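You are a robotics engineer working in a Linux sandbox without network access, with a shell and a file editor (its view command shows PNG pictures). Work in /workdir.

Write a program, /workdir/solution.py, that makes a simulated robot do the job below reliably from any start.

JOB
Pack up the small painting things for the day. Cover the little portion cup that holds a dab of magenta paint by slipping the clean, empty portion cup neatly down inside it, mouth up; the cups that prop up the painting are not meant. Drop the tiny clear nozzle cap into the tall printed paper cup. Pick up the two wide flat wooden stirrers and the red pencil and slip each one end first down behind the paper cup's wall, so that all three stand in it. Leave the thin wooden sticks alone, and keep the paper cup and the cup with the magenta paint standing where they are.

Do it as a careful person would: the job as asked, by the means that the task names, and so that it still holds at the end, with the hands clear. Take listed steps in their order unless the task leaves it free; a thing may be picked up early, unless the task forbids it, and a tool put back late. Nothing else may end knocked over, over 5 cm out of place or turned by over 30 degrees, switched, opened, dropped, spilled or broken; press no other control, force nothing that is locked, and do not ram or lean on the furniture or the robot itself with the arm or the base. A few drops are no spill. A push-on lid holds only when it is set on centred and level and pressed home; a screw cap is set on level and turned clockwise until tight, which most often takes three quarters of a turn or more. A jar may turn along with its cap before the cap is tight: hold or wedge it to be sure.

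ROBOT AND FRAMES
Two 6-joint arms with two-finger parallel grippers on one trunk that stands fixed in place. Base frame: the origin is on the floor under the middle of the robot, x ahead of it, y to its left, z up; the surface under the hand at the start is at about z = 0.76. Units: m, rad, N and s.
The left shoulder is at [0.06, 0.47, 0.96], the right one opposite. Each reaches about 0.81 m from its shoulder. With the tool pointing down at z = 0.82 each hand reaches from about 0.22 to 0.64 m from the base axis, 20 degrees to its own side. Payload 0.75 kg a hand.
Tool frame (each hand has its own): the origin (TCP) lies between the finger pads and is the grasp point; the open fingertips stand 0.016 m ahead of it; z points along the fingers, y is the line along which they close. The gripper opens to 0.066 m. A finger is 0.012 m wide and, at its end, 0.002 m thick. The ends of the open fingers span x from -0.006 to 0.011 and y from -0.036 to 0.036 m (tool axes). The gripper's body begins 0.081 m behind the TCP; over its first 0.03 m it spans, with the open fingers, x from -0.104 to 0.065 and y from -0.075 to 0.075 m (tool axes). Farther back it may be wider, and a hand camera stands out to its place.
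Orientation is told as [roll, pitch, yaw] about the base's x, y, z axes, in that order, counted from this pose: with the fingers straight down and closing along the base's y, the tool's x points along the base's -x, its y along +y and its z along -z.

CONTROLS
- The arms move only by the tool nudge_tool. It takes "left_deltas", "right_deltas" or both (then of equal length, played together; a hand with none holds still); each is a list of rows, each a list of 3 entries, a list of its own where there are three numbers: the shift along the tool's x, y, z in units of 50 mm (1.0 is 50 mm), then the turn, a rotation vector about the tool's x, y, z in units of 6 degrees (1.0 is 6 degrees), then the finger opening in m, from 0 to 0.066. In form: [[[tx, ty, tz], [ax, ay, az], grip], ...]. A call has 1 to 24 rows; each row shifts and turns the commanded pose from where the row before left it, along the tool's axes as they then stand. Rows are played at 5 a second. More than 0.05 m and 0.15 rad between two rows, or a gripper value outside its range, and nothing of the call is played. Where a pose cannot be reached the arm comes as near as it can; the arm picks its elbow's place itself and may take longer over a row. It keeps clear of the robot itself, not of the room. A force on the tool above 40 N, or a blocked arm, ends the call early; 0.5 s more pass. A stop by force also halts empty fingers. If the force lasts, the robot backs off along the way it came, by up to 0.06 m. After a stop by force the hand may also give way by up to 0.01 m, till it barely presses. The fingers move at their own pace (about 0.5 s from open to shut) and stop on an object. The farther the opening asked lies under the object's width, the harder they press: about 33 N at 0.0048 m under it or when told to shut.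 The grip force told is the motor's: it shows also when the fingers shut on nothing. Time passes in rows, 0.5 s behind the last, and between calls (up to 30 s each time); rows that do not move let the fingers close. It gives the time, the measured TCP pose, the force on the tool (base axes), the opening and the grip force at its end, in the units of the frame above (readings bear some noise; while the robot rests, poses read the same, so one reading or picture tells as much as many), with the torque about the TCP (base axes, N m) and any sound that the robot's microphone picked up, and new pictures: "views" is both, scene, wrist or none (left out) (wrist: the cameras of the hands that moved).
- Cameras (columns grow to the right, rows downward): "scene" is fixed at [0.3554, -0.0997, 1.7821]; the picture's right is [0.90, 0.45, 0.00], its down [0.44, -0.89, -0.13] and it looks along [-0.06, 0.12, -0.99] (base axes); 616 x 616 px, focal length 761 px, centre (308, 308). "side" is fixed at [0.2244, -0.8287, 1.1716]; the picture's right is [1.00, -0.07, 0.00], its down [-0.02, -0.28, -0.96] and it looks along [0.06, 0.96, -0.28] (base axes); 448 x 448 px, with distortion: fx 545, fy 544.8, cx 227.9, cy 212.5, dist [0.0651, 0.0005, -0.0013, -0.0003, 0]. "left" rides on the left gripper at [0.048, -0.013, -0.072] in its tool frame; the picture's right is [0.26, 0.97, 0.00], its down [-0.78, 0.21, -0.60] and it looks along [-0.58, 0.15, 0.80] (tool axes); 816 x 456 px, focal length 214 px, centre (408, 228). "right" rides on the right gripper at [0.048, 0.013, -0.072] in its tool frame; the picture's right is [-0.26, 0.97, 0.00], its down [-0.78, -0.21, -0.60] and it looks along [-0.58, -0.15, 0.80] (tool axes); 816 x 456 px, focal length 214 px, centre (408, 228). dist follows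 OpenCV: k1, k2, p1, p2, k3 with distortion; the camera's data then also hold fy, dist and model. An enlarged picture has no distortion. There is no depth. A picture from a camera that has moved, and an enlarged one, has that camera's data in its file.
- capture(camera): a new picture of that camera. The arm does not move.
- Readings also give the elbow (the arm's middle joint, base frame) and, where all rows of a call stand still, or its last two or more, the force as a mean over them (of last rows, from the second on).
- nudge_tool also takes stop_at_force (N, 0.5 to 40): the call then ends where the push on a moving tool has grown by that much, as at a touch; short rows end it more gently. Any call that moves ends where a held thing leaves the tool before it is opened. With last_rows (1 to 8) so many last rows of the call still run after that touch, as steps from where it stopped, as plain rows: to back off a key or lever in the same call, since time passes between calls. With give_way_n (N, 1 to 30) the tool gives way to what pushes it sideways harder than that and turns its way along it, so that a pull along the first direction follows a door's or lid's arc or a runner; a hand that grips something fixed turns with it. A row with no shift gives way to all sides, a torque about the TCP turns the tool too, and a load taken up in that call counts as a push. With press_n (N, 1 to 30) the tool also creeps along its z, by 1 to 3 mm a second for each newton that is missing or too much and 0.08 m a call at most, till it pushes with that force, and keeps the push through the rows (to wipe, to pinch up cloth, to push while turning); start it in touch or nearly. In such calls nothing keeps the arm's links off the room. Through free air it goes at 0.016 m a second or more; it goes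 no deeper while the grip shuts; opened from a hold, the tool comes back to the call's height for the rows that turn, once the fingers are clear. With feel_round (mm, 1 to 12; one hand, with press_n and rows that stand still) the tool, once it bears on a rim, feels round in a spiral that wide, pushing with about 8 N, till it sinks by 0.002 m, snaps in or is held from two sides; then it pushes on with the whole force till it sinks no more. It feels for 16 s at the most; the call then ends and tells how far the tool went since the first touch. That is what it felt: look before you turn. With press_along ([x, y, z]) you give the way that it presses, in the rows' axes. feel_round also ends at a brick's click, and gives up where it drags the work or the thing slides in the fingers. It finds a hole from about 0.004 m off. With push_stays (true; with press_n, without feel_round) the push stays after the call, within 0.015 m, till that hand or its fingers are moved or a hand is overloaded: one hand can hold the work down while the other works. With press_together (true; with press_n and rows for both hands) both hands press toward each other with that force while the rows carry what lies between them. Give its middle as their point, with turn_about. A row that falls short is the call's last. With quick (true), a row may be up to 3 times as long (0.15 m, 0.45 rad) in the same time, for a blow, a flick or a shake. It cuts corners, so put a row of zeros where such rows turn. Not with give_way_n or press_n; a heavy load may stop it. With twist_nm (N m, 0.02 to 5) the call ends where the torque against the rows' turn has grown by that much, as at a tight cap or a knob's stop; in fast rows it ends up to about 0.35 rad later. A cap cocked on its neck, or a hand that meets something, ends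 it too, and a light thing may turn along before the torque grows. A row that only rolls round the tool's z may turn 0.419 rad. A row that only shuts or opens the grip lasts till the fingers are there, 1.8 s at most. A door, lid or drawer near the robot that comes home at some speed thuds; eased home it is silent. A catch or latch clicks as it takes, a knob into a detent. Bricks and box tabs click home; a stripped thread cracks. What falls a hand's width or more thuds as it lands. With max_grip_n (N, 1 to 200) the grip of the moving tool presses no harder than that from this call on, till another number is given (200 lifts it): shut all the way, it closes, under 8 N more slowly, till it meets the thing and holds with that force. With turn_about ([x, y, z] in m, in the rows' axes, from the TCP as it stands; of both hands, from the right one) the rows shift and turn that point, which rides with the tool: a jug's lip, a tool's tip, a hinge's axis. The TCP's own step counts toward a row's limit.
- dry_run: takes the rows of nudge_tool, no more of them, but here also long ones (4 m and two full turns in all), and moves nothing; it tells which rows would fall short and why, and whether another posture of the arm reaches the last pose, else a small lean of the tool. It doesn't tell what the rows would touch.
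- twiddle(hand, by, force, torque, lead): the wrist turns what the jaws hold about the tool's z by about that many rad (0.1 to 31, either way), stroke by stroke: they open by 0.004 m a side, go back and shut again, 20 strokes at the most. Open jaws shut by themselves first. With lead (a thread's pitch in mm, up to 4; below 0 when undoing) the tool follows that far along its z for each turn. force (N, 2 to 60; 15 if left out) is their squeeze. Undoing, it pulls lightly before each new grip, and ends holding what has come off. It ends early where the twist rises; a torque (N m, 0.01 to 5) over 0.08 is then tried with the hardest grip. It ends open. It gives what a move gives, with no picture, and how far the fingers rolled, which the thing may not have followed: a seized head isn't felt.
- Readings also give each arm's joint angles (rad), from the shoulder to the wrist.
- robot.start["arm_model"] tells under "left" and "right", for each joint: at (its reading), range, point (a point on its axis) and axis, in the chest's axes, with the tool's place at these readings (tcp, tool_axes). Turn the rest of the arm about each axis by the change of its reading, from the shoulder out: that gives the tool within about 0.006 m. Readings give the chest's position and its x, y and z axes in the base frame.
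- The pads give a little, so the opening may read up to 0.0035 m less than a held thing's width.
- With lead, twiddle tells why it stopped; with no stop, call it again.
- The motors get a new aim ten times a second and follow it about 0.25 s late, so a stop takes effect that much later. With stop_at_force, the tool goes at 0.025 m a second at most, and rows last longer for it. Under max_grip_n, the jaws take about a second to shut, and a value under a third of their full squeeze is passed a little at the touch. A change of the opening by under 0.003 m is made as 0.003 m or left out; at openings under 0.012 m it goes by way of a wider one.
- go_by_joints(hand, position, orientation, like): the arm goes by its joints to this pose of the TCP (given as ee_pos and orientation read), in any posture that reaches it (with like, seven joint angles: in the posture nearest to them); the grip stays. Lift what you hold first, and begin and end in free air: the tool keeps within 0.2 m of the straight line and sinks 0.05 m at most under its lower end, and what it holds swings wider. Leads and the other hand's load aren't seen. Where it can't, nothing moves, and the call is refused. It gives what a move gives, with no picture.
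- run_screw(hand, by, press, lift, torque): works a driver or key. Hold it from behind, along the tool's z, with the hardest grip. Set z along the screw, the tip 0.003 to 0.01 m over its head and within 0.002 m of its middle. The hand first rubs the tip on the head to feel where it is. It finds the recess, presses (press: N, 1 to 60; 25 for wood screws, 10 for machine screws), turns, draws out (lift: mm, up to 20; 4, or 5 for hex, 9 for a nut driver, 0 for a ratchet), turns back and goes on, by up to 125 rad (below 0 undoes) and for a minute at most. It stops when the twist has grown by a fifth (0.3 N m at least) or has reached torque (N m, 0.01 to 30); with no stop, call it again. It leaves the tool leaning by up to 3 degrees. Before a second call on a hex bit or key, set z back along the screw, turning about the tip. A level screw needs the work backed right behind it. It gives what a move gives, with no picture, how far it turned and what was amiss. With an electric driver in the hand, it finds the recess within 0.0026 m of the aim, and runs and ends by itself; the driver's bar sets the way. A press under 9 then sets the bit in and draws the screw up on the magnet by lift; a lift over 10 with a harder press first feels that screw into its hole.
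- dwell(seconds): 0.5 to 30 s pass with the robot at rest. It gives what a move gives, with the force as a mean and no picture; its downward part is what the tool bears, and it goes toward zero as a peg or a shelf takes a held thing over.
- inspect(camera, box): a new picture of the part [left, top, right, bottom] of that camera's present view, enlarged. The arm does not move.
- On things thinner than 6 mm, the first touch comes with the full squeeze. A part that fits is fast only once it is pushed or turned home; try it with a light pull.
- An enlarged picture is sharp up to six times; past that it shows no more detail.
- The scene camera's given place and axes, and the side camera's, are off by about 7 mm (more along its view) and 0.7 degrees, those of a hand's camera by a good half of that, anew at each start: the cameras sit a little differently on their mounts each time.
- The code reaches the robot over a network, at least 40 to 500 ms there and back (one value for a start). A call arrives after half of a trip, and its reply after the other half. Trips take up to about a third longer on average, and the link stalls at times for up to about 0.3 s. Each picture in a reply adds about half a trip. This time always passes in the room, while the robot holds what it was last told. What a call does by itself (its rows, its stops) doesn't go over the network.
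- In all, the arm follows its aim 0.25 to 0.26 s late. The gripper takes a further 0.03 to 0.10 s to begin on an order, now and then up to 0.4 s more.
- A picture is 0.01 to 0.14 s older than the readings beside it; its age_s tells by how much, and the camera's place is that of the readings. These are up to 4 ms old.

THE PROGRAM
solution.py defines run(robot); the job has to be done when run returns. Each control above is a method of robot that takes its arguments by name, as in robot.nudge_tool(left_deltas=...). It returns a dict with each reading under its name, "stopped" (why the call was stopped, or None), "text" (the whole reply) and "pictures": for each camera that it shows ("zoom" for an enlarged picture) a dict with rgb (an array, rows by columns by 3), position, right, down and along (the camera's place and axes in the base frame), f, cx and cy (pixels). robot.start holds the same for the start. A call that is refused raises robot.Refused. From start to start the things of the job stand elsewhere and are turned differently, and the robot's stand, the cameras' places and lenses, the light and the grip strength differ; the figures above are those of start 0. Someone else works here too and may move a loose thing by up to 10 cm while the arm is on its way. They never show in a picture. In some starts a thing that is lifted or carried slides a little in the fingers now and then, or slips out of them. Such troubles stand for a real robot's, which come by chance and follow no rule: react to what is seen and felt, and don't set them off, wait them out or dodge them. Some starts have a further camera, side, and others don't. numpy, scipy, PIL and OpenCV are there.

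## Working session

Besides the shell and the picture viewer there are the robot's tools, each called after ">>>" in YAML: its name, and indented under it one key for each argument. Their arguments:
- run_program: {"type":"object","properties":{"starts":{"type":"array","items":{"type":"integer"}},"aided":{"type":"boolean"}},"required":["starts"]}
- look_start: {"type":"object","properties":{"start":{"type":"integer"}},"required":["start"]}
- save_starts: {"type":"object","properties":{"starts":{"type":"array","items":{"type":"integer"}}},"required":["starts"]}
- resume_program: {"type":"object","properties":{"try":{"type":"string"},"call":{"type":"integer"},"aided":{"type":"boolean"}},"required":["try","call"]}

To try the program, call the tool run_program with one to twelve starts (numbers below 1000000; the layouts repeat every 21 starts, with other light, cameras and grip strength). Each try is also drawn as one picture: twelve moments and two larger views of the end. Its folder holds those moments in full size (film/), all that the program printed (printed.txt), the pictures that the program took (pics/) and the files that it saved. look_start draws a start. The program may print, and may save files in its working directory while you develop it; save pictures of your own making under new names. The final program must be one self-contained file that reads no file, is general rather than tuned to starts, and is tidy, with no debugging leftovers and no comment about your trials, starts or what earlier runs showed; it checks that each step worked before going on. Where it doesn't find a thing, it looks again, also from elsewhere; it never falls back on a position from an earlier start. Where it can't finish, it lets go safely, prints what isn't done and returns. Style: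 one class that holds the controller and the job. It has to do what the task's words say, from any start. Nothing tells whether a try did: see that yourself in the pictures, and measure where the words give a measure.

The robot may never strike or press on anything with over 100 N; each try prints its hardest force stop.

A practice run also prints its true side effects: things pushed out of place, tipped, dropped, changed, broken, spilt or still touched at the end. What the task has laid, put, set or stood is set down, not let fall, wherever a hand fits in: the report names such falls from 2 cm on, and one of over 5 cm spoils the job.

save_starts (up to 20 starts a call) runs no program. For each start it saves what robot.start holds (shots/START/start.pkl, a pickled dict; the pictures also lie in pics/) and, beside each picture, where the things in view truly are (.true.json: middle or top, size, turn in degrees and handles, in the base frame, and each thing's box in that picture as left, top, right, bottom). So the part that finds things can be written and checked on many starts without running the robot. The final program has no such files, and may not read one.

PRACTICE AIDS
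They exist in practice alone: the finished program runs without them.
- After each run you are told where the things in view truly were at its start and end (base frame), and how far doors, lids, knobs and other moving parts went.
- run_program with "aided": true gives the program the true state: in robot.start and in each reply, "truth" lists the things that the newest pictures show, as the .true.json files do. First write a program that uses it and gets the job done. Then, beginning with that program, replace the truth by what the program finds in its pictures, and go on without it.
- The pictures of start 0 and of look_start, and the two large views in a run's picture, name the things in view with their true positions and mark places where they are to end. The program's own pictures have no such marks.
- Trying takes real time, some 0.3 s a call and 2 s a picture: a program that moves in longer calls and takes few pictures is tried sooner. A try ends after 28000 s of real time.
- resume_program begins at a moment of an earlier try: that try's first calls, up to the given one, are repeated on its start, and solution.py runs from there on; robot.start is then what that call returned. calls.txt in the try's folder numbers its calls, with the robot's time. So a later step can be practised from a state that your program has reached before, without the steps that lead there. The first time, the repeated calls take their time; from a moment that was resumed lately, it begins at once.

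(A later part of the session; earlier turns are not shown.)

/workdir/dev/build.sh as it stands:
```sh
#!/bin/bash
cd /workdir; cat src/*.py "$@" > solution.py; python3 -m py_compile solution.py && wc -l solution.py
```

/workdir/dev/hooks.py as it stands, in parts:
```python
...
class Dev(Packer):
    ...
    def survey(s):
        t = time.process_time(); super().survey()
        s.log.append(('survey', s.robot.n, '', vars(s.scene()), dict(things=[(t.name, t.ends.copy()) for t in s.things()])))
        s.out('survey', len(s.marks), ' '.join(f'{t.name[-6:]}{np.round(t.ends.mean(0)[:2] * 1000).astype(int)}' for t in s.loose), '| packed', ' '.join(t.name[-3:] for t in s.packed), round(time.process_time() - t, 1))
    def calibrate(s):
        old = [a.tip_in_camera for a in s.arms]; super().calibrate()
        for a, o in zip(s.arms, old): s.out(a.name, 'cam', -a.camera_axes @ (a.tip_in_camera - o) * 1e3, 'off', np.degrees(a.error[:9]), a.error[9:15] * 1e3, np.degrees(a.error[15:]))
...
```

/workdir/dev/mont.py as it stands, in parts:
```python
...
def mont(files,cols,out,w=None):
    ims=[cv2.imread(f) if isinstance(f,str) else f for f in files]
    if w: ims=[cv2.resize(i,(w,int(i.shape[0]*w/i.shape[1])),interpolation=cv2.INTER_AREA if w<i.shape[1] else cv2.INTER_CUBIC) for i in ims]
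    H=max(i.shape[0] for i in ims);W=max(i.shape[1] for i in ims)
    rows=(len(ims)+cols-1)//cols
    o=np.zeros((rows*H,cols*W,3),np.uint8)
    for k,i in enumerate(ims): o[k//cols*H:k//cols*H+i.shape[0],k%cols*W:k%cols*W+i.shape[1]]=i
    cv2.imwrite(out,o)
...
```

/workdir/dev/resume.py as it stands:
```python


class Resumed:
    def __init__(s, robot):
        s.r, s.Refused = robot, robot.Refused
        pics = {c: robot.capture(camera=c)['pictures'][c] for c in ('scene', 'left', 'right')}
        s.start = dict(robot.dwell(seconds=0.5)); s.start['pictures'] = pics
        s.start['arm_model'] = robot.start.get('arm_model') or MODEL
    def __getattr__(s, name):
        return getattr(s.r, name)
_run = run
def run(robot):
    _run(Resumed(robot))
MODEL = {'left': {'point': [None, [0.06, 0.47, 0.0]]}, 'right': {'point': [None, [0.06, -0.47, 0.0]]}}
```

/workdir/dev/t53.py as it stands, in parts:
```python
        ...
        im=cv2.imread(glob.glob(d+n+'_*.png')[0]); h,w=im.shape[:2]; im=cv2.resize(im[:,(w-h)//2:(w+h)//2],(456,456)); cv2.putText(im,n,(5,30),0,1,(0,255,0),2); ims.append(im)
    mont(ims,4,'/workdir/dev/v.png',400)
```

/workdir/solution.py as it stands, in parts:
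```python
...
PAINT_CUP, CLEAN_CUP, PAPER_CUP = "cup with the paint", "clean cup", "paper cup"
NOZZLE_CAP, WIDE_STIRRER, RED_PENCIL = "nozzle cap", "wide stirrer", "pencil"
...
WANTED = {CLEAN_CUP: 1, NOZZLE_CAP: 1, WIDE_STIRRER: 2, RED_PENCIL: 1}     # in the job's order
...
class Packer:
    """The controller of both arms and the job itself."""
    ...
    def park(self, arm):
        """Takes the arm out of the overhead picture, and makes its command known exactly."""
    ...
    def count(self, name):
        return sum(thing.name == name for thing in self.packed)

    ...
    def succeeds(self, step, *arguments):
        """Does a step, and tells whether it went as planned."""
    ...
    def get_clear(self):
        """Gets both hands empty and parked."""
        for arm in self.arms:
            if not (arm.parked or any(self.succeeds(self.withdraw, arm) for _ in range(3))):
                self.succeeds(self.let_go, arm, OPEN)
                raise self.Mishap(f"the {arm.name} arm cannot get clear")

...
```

View /workdir/runs/036_start1012/film.png

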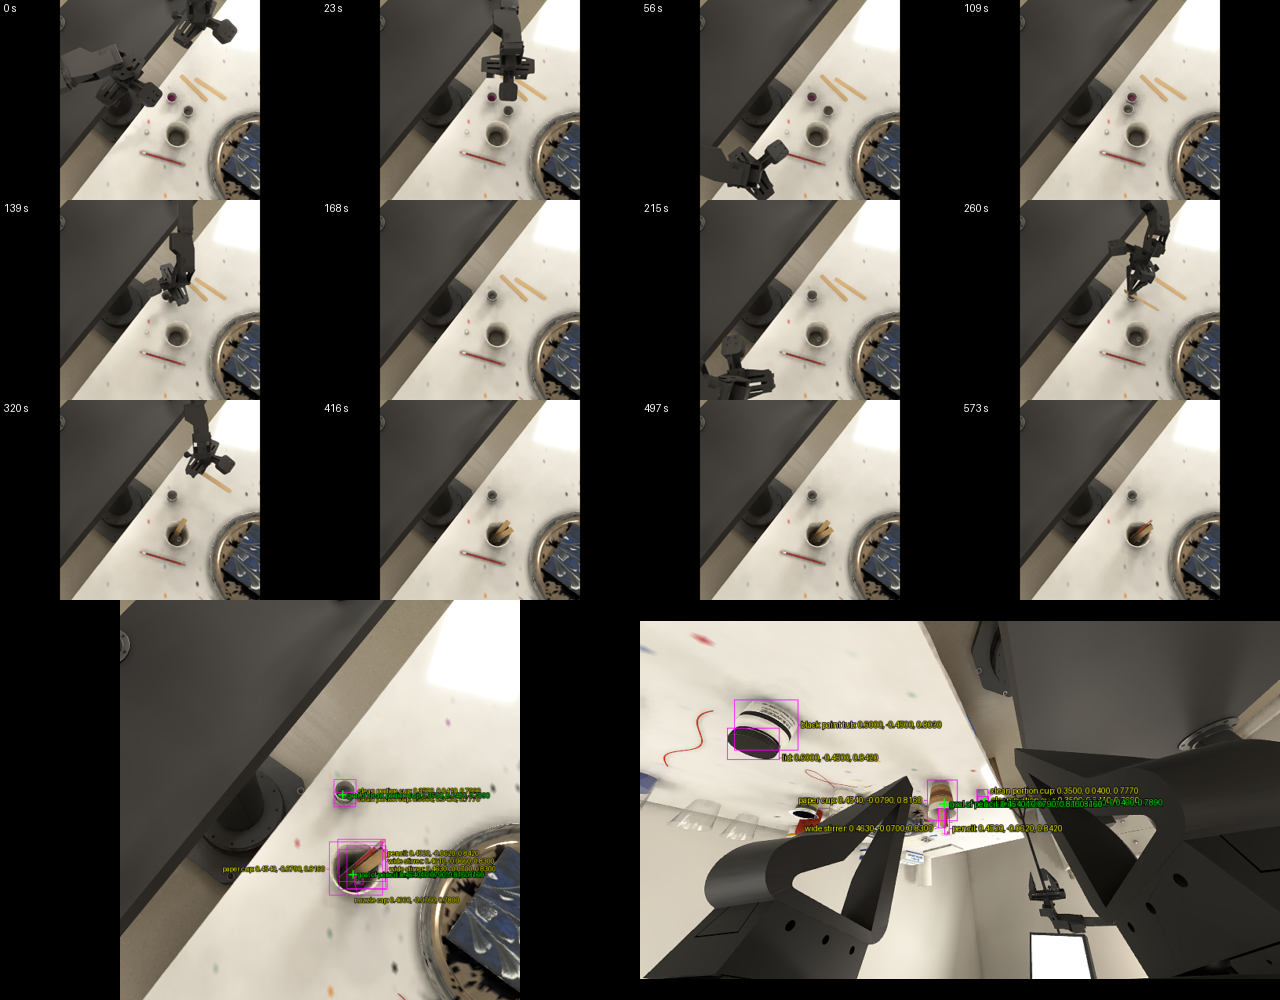

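```bash
cd /workdir; python3 - <<'E'
import cv2,sys,glob
sys.path.insert(0,'dev'); from mont import mont
d='runs/036_start1012/pics/'; ims=[]
for n in (217,221,224,258,263,267,218,222,225,259,264,268):
    im=cv2.imread(glob.glob(d+f'{n}_*.png')[0]); h,w=im.shape[:2]; im=cv2.resize(im[:,(w-h)//2:(w+h)//2],(456,456)); cv2.putText(im,str(n),(5,30),0,1,(0,255,0),2); ims.append(im)
mont(ims,6,'dev/v.png',300)
E
```

```text
(no output)
```

View /workdir/dev/v.png

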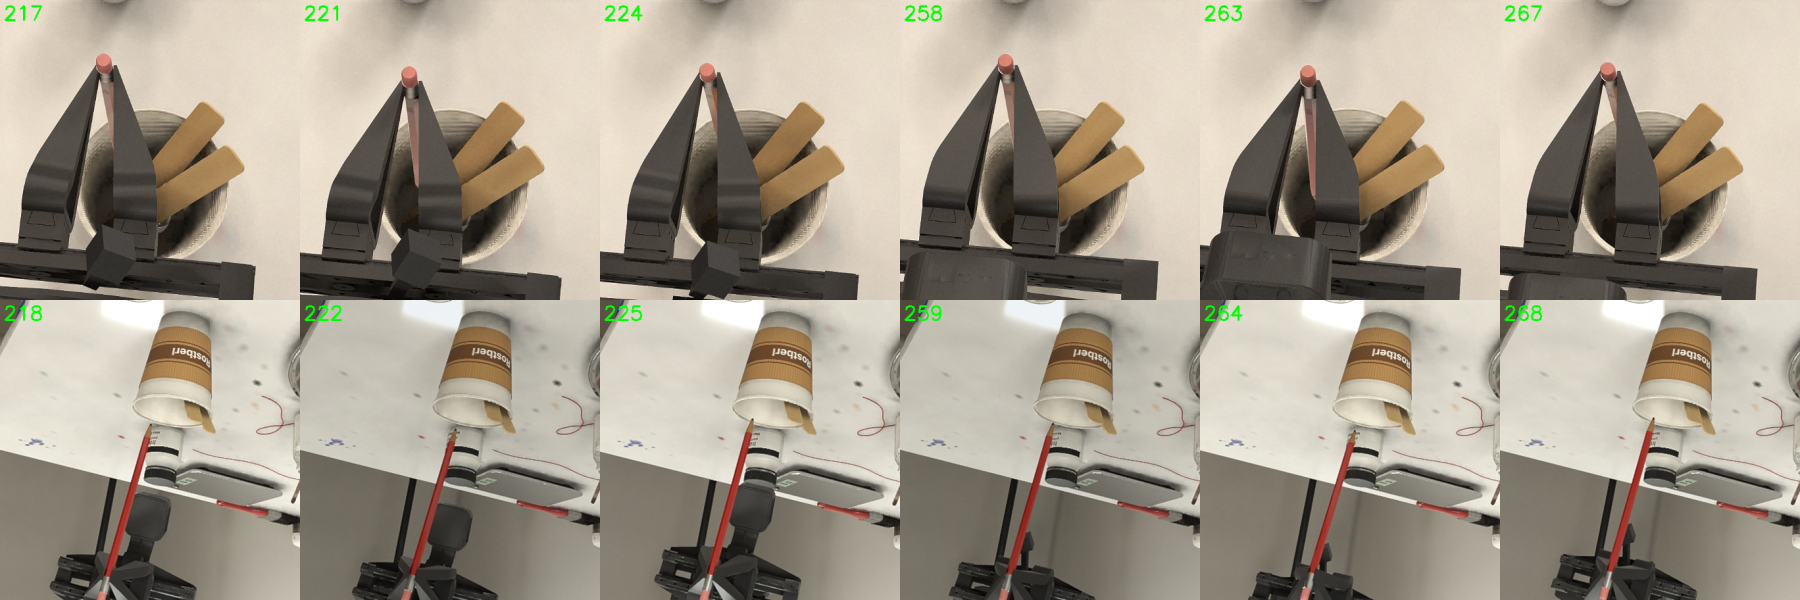

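```bash
cd /workdir; cp solution.py dev/final_036.py; grep -n -E "go_by|capture" runs/036_start1012/calls.txt | sed -n '20,45p' | cut -d: -f2 | tr '\n' ';'; cat >> dev/resume.py <<'E'
E
cat > dev/skip.py <<'E'


_work = Packer.work
def work(self):
    for arm in self.arms: self.park(arm)
    self.tries[WIDE_STIRRER] = self.tries[NOZZLE_CAP] = 1
    self.survey(); self.calibrate()
    for name in SKIP: WANTED[name] = self.count(name)
    for name in WANTED:
        for arm in self.arms: arm.setbacks = []
        while self.count(name) < WANTED[name] and self.tries[name] < 4:
            self.tries[name] += 1
            self.succeeds(self.attempt, name); self.get_clear(); self.survey()
Packer.work = work
SKIP = [CLEAN_CUP, NOZZLE_CAP]
E
dev/build.sh dev/hooks.py dev/resume.py dev/skip.py
```

```text
58 123.0 s capture;85 168.2 s go_by_joints;86 168.4 s capture;91 182.9 s capture;108 219.5 s go_by_joints;109 219.6 s capture;113 236.9 s capture;138 286.1 s go_by_joints;139 286.2 s capture;146 302.8 s capture;164 340.5 s go_by_joints;165 340.6 s capture;171 356.7 s capture;202 416.3 s go_by_joints;203 416.4 s capture;210 435.1 s capture;243 497.1 s go_by_joints;244 497.1 s capture;250 513.2 s capture;278 568.3 s go_by_joints;279 568.4 s capture;1992 solution.py
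```

```bash
cd /workdir && ls && md5sum solution.py dev/final_036.py && wc -l src/*.py && ls dev | head -100
```

```text
__pycache__
dev
pics
runs
shots
solution.py
src
start0
a1a9a3c81e2d42c3d7765450e7d55c6f  solution.py
2e7867a51ac504bc21b74e1408e06830  dev/final_036.py
  235 src/a_geom.py
   81 src/b_pic.py
  341 src/c_find.py
  188 src/d_cal.py
  242 src/e_plan.py
  821 src/f_job.py
 1908 total
base.py
build.sh
cal0.pkl
cal14.pkl
cal3.pkl
cal4.pkl
capcrops.pkl
capdata
caplib.py
cupdata
cups.py
e1.py
e2.py
e3.py
e4.py
ed.py
ev.sh
final.py
final_035.py
final_036.py
fumble.py
hooks.py
inhand.py
kin0.py
lay.py
layouts.pkl
lib.py
m0.png
m12.png
m18.png
m6.png
mkcap.py
mkcup.py
mklay.py
mont.py
picks.py
plans.py
press.py
rep.py
resume.py
settles.py
show.py
skip.py
slips.py
src_ctx4
src_ctx5
src_ctx6
src_ctx7
src_ctx8
src_ctx8b
src_v1
state.py
summ.py
surv.py
t1.py
t10.py
t11.py
t12.py
t13.py
t14.py
t15.py
t16.py
t17.py
t18.py
t19.py
t2.py
t20.py
t21.py
t22.py
t23.py
t24.py
t25.py
t26.py
t27.py
t28.py
t29.py
t3.py
t30.py
t31.py
t32.py
t33.py
t34.py
t35.py
t36.py
t37.py
t38.py
t39.py
t4.py
t40.py
t41.py
t42.py
t43.py
t44.py
t45.py
t46.py
t47.py
t48.py
t49.py
t5.py
t50.py
```

```bash
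cd /workdir && cp solution.py dev/devbuild_ctx9.py && cp dev/final_036.py solution.py && md5sum solution.py && sed -n 1,420p src/f_job.py
```

```text
2e7867a51ac504bc21b74e1408e06830  solution.py
# ---------------------------------------------------------------------------- the job

# Poses of the left hand, as place, yaw and lean; the right hand's are their mirror images.
PARKED = (0.25, 0.42, 1.05), -1.35, -0.4
VIEWPOINTS = [((0.27, 0.24, 0.98), -0.3), ((0.28, 0.06, 0.97), 0.2), ((0.37, 0.06, 0.98), -1.0),
              ((0.46, 0.16, 0.97), -2.0), ((0.38, 0.30, 0.96), -1.3)]
CUP_HOLD = TIP - [0, 0, 0.012]              # where a held cup's rim lies, tool frame
CAP_HOLD = TIP - [0, 0, 0.008]              # where a held cap's middle lies
CUP_OPENING, CAP_OPENING = 0.054, 0.032     # of the fingers as they come down round these
WANTED = {CLEAN_CUP: 1, NOZZLE_CAP: 1, WIDE_STIRRER: 2, RED_PENCIL: 1}     # in the job's order
STICKS = {WIDE_STIRRER: STIRRER, RED_PENCIL: PENCIL}
UNFIT = -2.2                                # a plan with a lower mark is not tried
ATTEMPTS = 6                                # for each thing
JOINT_SLACK = np.array([0.001, 0.0015, 0.002, 0.003, 0.003, 0.006])        # smaller turns need no new lead


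def tool_reading(reply, name):
    turn = Rotation.from_euler("xyz", reply[name + "_orientation"]).as_matrix()
    return np.array(reply[name + "_ee_pos"]), turn @ DOWN


class Packer:
    """The controller of both arms and the job itself."""

    class Mishap(Exception):
        """A step did not go as planned."""

    def __init__(self, robot):
        self.robot = robot
        self.arms = [self.new_arm("left", 1), self.new_arm("right", -1)]
        self.note(robot.start)
        self.error = np.zeros(len(SCENE_DOUBT) + 2 * len(ARM_DOUBT))
        self.sightings = []
        self.overhead = as_view(robot.start["pictures"]["scene"])
        self.first = self.fixed = self.marks = self.rims = None
        self.loose = []                     # the things that stand or lie on the table
        self.packed = []                    # those that are where they belong
        self.vacant = []                    # spots where a close look found nothing
        self.tries = Counter()

    def new_arm(self, name, side):
        """What is known of an arm and its camera at the start."""
        start = self.robot.start
        place, axes = tool_reading(start, name)
        view = as_view(start["pictures"][name])
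        shoulder = np.round(np.add(start["chest position"], start["arm_model"][name]["point"][1]), 3)
        return Record(name=name, side=side, shoulder=shoulder, view=view, camera_axes=axes.T @ view.axes,
                      tip_in_camera=(place + axes @ TIP - view.place) @ view.axes,
                      error=np.zeros(len(ARM_DOUBT)), grip=OPEN, load=None, command=None, parked=False, cruise=0.0,
                      setbacks=[])

    # ---- moving

    def note(self, reply):
        for arm in self.arms:
            arm.q = inverse(arm.shoulder, *tool_reading(reply, arm.name))
            arm.width = reply[arm.name + "_width"]

    def pose(self, arm):
        return true_pose(arm, arm.q, arm.error)

    def play(self, arm, commands, **options):
        """Takes the command through these joint angles, one row each unless they lie far apart."""
        rows = []
        for command in commands:
            (a, a_axes), (b, b_axes) = forward(arm.shoulder, arm.command), forward(arm.shoulder, command)
            count = int(max(np.linalg.norm(b - a) / 0.042, np.linalg.norm(unrot(a_axes.T @ b_axes)) / 0.13)) + 1
            for q in np.linspace(arm.command, command, count + 1)[1:]:
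                b, b_axes = forward(arm.shoulder, q)
                rows.append([((b - a) @ a_axes / 0.05).tolist(),
                             (unrot(a_axes.T @ b_axes) / np.radians(6)).tolist(), arm.grip])
                a, a_axes = b, b_axes
            arm.command = command
        for part in np.array_split(np.arange(len(rows)), (len(rows) + 23) // 24):
            reply = self.robot.nudge_tool(**{arm.name + "_deltas": [rows[i] for i in part]}, **options)
            self.note(reply)
            if reply["stopped"] or "out of reach" in reply["text"]:
                arm.command = arm.q
                raise self.Mishap(f"the {arm.name} arm stopped: {reply['stopped'] or 'out of reach'}")

    def follow(self, arm, path, speed, **options):
        """Follows a path of joint angles smoothly, leading each joint by what its friction takes."""
        place, axes = forward(arm.shoulder, path)
        turns = np.linalg.norm(unrot(axes[1:] @ axes[:-1].swapaxes(1, 2)), axis=1)
        length = np.r_[0, np.cumsum(np.maximum(np.linalg.norm(np.diff(place, axis=0), axis=1), turns / 4) + 1e-9)]
        times = np.linspace(0, 1, int(length[-1] / (0.2 * speed) * 1.2) + 3)[1:]
        stations = length[-1] * (times - 0.8 * np.sin(2 * np.pi * times) / (2 * np.pi) * 0.4)
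        lead, last, commands = arm.command - arm.q, path[0], []
        for q in np.array([np.interp(stations, length, joint) for joint in path.T]).T:
            low, high = friction_band(q)
            moved = abs(q - last) > JOINT_SLACK
            lead, last = np.where(moved, np.where(q > last, high, low), lead), np.where(moved, q, last)
            commands.append(q + lead)
        self.play(arm, commands + commands[-1:], **options)

    def settle(self, arm, place, axes, slack, upright=0.6):
        """Works the joints through their friction until the tool is at the pose.

        upright is the weight of a miss in height.
        """
        goal, weights = joints_for(arm, place, axes), np.array([1, 1, upright, 0.08, 0.08, 0.08])
        low, high = friction_band(goal)
        for _ in range(5):
            now, now_axes = self.pose(arm)
            lead = arm.command - arm.q
            turns = correction(arm.q, goal, lead > (low + high) / 2, weights)
            if np.linalg.norm(weights * np.r_[place - now, unrot(now_axes.T @ axes)]) < slack or not turns.any():
                break
            spare = 0.12 * (high - low)
            lead = np.where(turns > 0, np.maximum(lead, high - spare), np.minimum(lead, low + spare))
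            lead = np.clip(lead, low - 0.02, high + 0.02)
            self.play(arm, [np.where(turns != 0, arm.q + turns + lead, arm.command)] * 2)

    def slide(self, arm, place, axes, speed=0.05, **options):
        """Moves the tool along a straight line."""
        now, now_axes = self.pose(arm)
        shares = np.linspace(0, 1, 15)[:, None]
        path = joints_for(arm, now + shares * (place - now), rot(shares * unrot(axes @ now_axes.T)) @ now_axes)
        if joint_margin(path[-1]) < -0.1:
            raise self.Mishap(f"the {arm.name} arm cannot reach")
        self.follow(arm, path, speed, **options)

    def lift(self, arm, height, speed=0.06):
        place, axes = self.pose(arm)
        self.slide(arm, place + UP * height, axes, speed)

    def travel(self, arm, place, axes):
        """Moves the tool to a pose over everything that is in the way."""
        points = self.obstacles()
        rise, descent = headroom(arm, *self.pose(arm), points), headroom(arm, place, axes, points)
        arm.parked, arm.cruise = False, 0.0
        if rise:
            self.lift(arm, rise)
        path = route(arm, joints_for(arm, place + UP * descent, axes), points)
        if path is None:
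            raise self.Mishap(f"no free way for the {arm.name} arm")
        self.follow(arm, path, 0.11)
        if descent:
            self.slide(arm, place, axes)
        arm.cruise = place[2]

    def park(self, arm):
        """Takes the arm out of the overhead picture, and makes its command known exactly."""
        place, axes = own_pose(arm, *PARKED)
        arm.grip = OPEN
        if arm.command is not None:
            self.travel(arm, place, axes)
        self.note(self.robot.go_by_joints(hand=arm.name, position=place.tolist(),
                                          orientation=[0.0, PARKED[2], PARKED[1] * arm.side]))
        arm.command, arm.parked = inverse(arm.shoulder, place, axes), True

    def set_grip(self, arm, width, **options):
        arm.grip = float(np.clip(width, 0, OPEN))
        self.play(arm, [arm.command] * (1 if width else 3), **options)

    def take(self, arm, thing, ends, force):
        """Shuts the fingers on a thing; the ends are those of its axis."""
        self.set_grip(arm, 0, max_grip_n=force)
        if not 2 * min(radii(thing.shape)) - 0.0055 < arm.width < thing.shape.width + 0.004:
            raise self.Mishap(f"the fingers missed the {thing.name}")
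        place, axes = self.pose(arm)
        ends = (ends - place) @ axes
        ends[:, 1] = 0
        arm.load = Record(thing=thing, shape=thing.shape, ends=ends, size=arm.width, origin=(place, axes))

    def holds(self, arm):
        return arm.load is not None and arm.width > arm.load.size - 0.004

    def check_load(self, arm):
        if not self.holds(arm):
            raise self.Mishap(f"the {arm.load.thing.name} slipped out")

    def let_go(self, arm, gap):
        self.set_grip(arm, arm.width + 2 * gap)
        arm.load = None

    def withdraw(self, arm):
        """Backs the hand out of whatever it was doing, puts back what it holds, and parks it."""
        arm.setbacks += [self.pose(arm)] + ([arm.load.origin] if arm.load else [])
        if not self.holds(arm):
            self.let_go(arm, 0.006)
        self.lift(arm, max(arm.cruise - self.pose(arm)[0][2], 0.0), 0.04)
        if self.holds(arm):
            place, axes = arm.load.origin
            self.travel(arm, place + UP * 0.07, axes)
            self.slide(arm, place + UP * 0.003, axes, 0.03)
            self.let_go(arm, 0.006)
            self.lift(arm, 0.07)
        self.park(arm)

    # ---- seeing

    def things(self, *without):
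        held = [arm.load.thing for arm in self.arms if arm.load]
        return [t for t in self.loose + self.packed if not any(t is other for other in (*without, *held))]

    def obstacles(self, *without):
        return np.vstack([self.fixed] + [surface(thing) for thing in self.things(*without)])

    def scene(self):
        return shifted(self.overhead, self.error[:len(SCENE_DOUBT)])

    def hand_view(self, arm, picture=None):
        return placed(as_view(picture) if picture else arm.view, *camera_pose(arm, arm.q, arm.error))

    def close_up(self, camera, view, points):
        """An enlarged picture of the part of a camera's view that shows these points."""
        size = np.array(view.rgb.shape[1::-1])
        pixels = np.clip(project(view, points), 0, size)
        half = size / 2 * np.clip((np.ptp(pixels, axis=0) / size).max(), 1 / 6, 1)
        middle = np.clip((pixels.min(0) + pixels.max(0)) / 2, half, size - half)
        box = np.round(np.r_[middle - half, middle + half]).astype(int).tolist()
        return placed(as_view(self.robot.inspect(camera=camera, box=box)["pictures"]["zoom"]), view.place, view.axes)

    def covered(self, view, pad=0.003):
        """Mask of what the things cover in a picture, but for sticks that lie flat."""
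        return hull_mask(view, [outline(thing, pad) for thing in self.things() if not is_flat(thing)])

    def add(self, thing):
        """Notes a thing that a picture shows, unless it is known already."""
        middle = thing.ends.mean(0)
        if not any(level_gap(middle, other.ends.mean(0)) < 0.02 and other.shape is thing.shape or
                   level_gap(middle, other.ends[0]) < PAPER.foot and other.shape is PAPER for other in self.things()):
            self.loose.append(thing)

    def named(self, name):
        return [thing for thing in self.loose if thing.name == name]

    def count(self, name):
        return sum(thing.name == name for thing in self.packed)

    def forget(self, name):
        self.loose, self.packed = ([t for t in things if t.name != name] for things in (self.loose, self.packed))

    def pack(self, *things):
        self.loose = [thing for thing in self.loose if not any(thing is other for other in things)]
        self.packed += things

    def missing(self, name):
        return not self.named(name) and self.count(name) < WANTED.get(name, 1)

    def doubt(self, ends):
        """What a thing seen here loses in score, for each close look that found nothing at this place."""
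        return 0.08 * sum(level_gap(ends.mean(0), spot) < 0.02 for spot in self.vacant)

    def spot(self, view):
        """Notes the standing cups and the lying sticks that a picture shows."""
        for foot in [] if self.named(PAPER_CUP) else find_cups(view, PAPER)[:1]:
            self.add(standing(PAPER_CUP, PAPER, fit_cup(view, foot, PAPER, 0.004)[0]))
        for foot in find_cups(view, PORTION):
            foot, score = fit_cup(view, foot, PORTION, 0.003)
            if score > 0.85:
                name = PAINT_CUP if shows_paint(view, foot) and not self.count(PAINT_CUP) else CLEAN_CUP
                if name == PAINT_CUP:
                    self.loose = [t for t in self.loose if t.name != name and level_gap(t.ends[0], foot) > 0.02]
                self.add(standing(name, PORTION, foot))
        hidden = self.covered(view)
        for name, shape in STICKS.items():
            for ends in find_sticks(view, hidden, shape):
                ends, score = fit_stick(view, hidden, shape, ends, 0.008)
                if score - self.doubt(ends) > 0.3:
                    self.add(Record(name=name, shape=shape, ends=ends))

    def spot_round(self, camera, view, name):
        """Looks closely at likely places for the cap, or for the clean cup once it has toppled."""
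        hidden = hull_mask(view, [outline(thing, 0.004) for thing in self.things()])
        if name == NOZZLE_CAP:
            shape, near, spots = CAP, 0.012, find_specks(view, hidden)
        else:
            shape, near, spots = PORTION, 0.025, find_changes(view, self.first, hidden | dark_parts(self.first))
        fits = []
        for spot in [spot for spot in spots if np.hypot(*(self.fixed - spot).T[:2]).min() > 0.012][:5]:
            zoom = self.close_up(camera, view, outline(standing(name, shape, spot), near + 0.012))
            ends, score = fit_round(zoom, self.covered(zoom), shape, spot, near)
            lying_cap = shape is CAP and unit(ends[1] - ends[0])[2] < 0.5      # any two parallel edges look like it
            fits.append((ends, score - self.doubt(ends) - 0.05 * lying_cap))
            if fits[-1][1] > 0.36:
                break
        self.trace("specks", name, np.array([fit[1] for fit in fits]))
        ends, score = max(fits, key=lambda fit: fit[1], default=(None, 0))
        if score > 0.26:
            self.add(Record(name=name, shape=shape, ends=ends))

    def spot_cap_inside(self, view, paper):
        """Notes the cap as packed if the picture shows it on the paper cup's floor."""
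        hidden = ~hull_mask(view, [circle(paper.ends[1], PAPER.mouth - 0.003)])
        hidden |= grow(stick_colour(view, STIRRER) + stick_colour(view, PENCIL) > 0.7, 4)
        ends, score = fit_round(view, hidden, CAP, paper.ends[0] + UP * PAPER.floor, PAPER.foot - CAP.foot)
        self.trace("inside", score, (ends - paper.ends[0]) * 1000)
        if score > 0.25:
            self.forget(NOZZLE_CAP)
            self.pack(Record(name=NOZZLE_CAP, shape=CAP, ends=ends))

    def views_of(self, points, *without):
        """Enlarged pictures of these points from above and from the hands."""
        hands = [(arm.name, self.hand_view(arm)) for arm in self.arms if all(arm is not other for other in without)]
        return [self.close_up(camera, view, points) for camera, view in [("scene", self.scene()), *hands]]

    def spot_standing(self, paper):
        """Notes how the sticks stand in the paper cup; two stirrers may rest face to face as one."""
        views = self.views_of(np.vstack([outline(paper, 0.01), circle(paper.ends[1] + UP * 0.06, 0.08)]))
        for name, shape in STICKS.items():
            most = WANTED[name] - len(self.named(name))
            found = find_standing(views, paper, shape, self.count(name), most)
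            found += found[-1:] * (min(self.count(name), most) - len(found))
            self.packed = [thing for thing in self.packed if thing.name != name]
            self.packed += [Record(name=name, shape=shape, ends=ends) for ends in found]

    def survey(self):
        """Finds all things anew, with both arms parked."""
        self.overhead = as_view(self.robot.capture(camera="scene")["pictures"]["scene"])
        view = self.scene()
        self.first = placed(self.first or view, view.place, view.axes)
        self.fixed = fixed_obstacles(self.first)
        papers, self.loose = self.named(PAPER_CUP), self.named(PAINT_CUP)
        for paper in papers:
            foot, score = fit_cup(view, fit_cup(view, paper.ends[0], PAPER, 0.012)[0], PAPER, 0.012)
            if score > 0.45:
                self.add(standing(PAPER_CUP, PAPER, foot))
        self.spot(view)
        for paper in self.named(PAPER_CUP):
            if self.tries[NOZZLE_CAP] and not self.named(NOZZLE_CAP):
                self.spot_cap_inside(self.close_up("scene", view, outline(paper, 0.02)), paper)
            if self.tries[WIDE_STIRRER]:
                self.spot_standing(paper)
        for painted in self.named(PAINT_CUP):
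            if self.missing(CLEAN_CUP) and not shows_paint(view, painted.ends[0]):
                self.loose.append(standing(CLEAN_CUP, PORTION, painted.ends[0] + UP * NESTED))
        for name in filter(self.missing, (CLEAN_CUP, NOZZLE_CAP)):
            self.spot_round("scene", view, name)
        self.marks = find_marks(view, self.covered(view, 0.006), [t for t in self.loose if is_flat(t)])
        self.rims = [Record(pixel=project(view, t.ends[1]), z=t.ends[1, 2], thing=t)
                     for t in self.loose if t.shape in (PORTION, PAPER) and stands_on_table(t)]

    def look_for(self, name):
        """If the overhead picture showed no thing of this name, looks for it with the hands."""
        for arm in self.arms:
            for paper in self.named(PAPER_CUP) if name == NOZZLE_CAP and self.missing(name) else []:
                self.peer_into(arm, paper)
            for viewpoint in VIEWPOINTS:
                if self.missing(name):
                    self.travel(arm, *own_pose(arm, *viewpoint))
                    view = self.hand_view(arm, self.robot.capture(camera=arm.name)["pictures"][arm.name])
                    self.spot(view)
                    if name == NOZZLE_CAP:
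                        self.spot_round(arm.name, view, name)
            if not arm.parked:
                self.park(arm)

    def peer_into(self, arm, paper):
        """Looks for the cap on the paper cup's floor, if this hand can get over it."""
        pose = lookout(arm, paper.ends[1] + UP * 0.13, self.obstacles())
        if pose:
            self.travel(arm, *pose)
            self.spot_cap_inside(self.close_up(arm.name, self.hand_view(arm), outline(paper, 0.005)), paper)

    def find(self, name):
        if name not in WANTED:
            self.look_for(name)
        if not self.named(name):
            raise self.Mishap(f"no {name} is to be seen")
        return self.named(name)[0]

    def sight(self, arm, q, view, rough=False):
        """Notes where a hand camera's picture shows the marks and the cups' rims."""
        view = placed(view, *camera_pose(arm, q, arm.error))
        hidden = dark_parts(view) | self.covered(view)
        if rough:
            view = align_roughly(view, hidden, self.marks)
        marks, pixels = match_marks(view, hidden, self.marks, 5)
        pixels = list(pixels)
        for rim in self.rims:
            top = cast(self.scene(), rim.pixel, rim.z)
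            if in_picture(view, project(view, top), 20):
                foot, score = fit_cup(view, at_height(top, TABLE), rim.thing.shape, 0.007)
                if score > (0.8 if rim.thing.shape is PORTION else 0.6):
                    marks.append(rim)
                    pixels.append(project(view, at_height(foot, rim.z)))
        if len(marks) >= (5 if rough else 2):
            self.sightings.append(sighting(arm, q, view, marks, np.array(pixels)))

    def learn(self):
        self.error, misses = adjust(self.arms, self.overhead, self.sightings, self.error)
        for arm, error in zip(self.arms, self.error[len(SCENE_DOUBT):].reshape(2, -1)):
            arm.error = error
        return misses

    def take_bearings(self, arm):
        view = as_view(self.robot.capture(camera=arm.name)["pictures"][arm.name])
        self.sight(arm, arm.q, view)
        self.learn()

    def calibrate(self):
        """Finds out how the arms and the overhead camera truly stand."""
        shots = []
        for arm in self.arms:
            fingers = []
            for viewpoint in VIEWPOINTS:
                self.travel(arm, *own_pose(arm, *viewpoint))
                shots.append((arm, arm.q, as_view(self.robot.capture(camera=arm.name)["pictures"][arm.name])))
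                place, axes = self.pose(arm)
                around = place + (TIP + np.array(list(product([-0.02, 0.03], [-0.05, 0.05], [0])))) @ axes.T
                fingers.append(self.close_up(arm.name, self.hand_view(arm), around))
            arm.tip_in_camera = tip_in_camera(arm, fingers, arm.width)
            self.park(arm)
        for rough in (True, False):
            self.sightings = []
            for shot in shots:
                self.sight(*shot, rough)
            self.learn()
            if rough:
                self.loose = []
                self.survey()

    def find_again(self, view, thing, near):
        """Measures a thing in an enlarged picture, and checks that it is still where it was."""
        if is_flat(thing):
            ends, score = fit_stick(view, dark_parts(view, 0.3) | self.covered(view), thing.shape, thing.ends, near)
            least = 0.25
        elif stands_on_table(thing) and thing.shape is not CAP:
```

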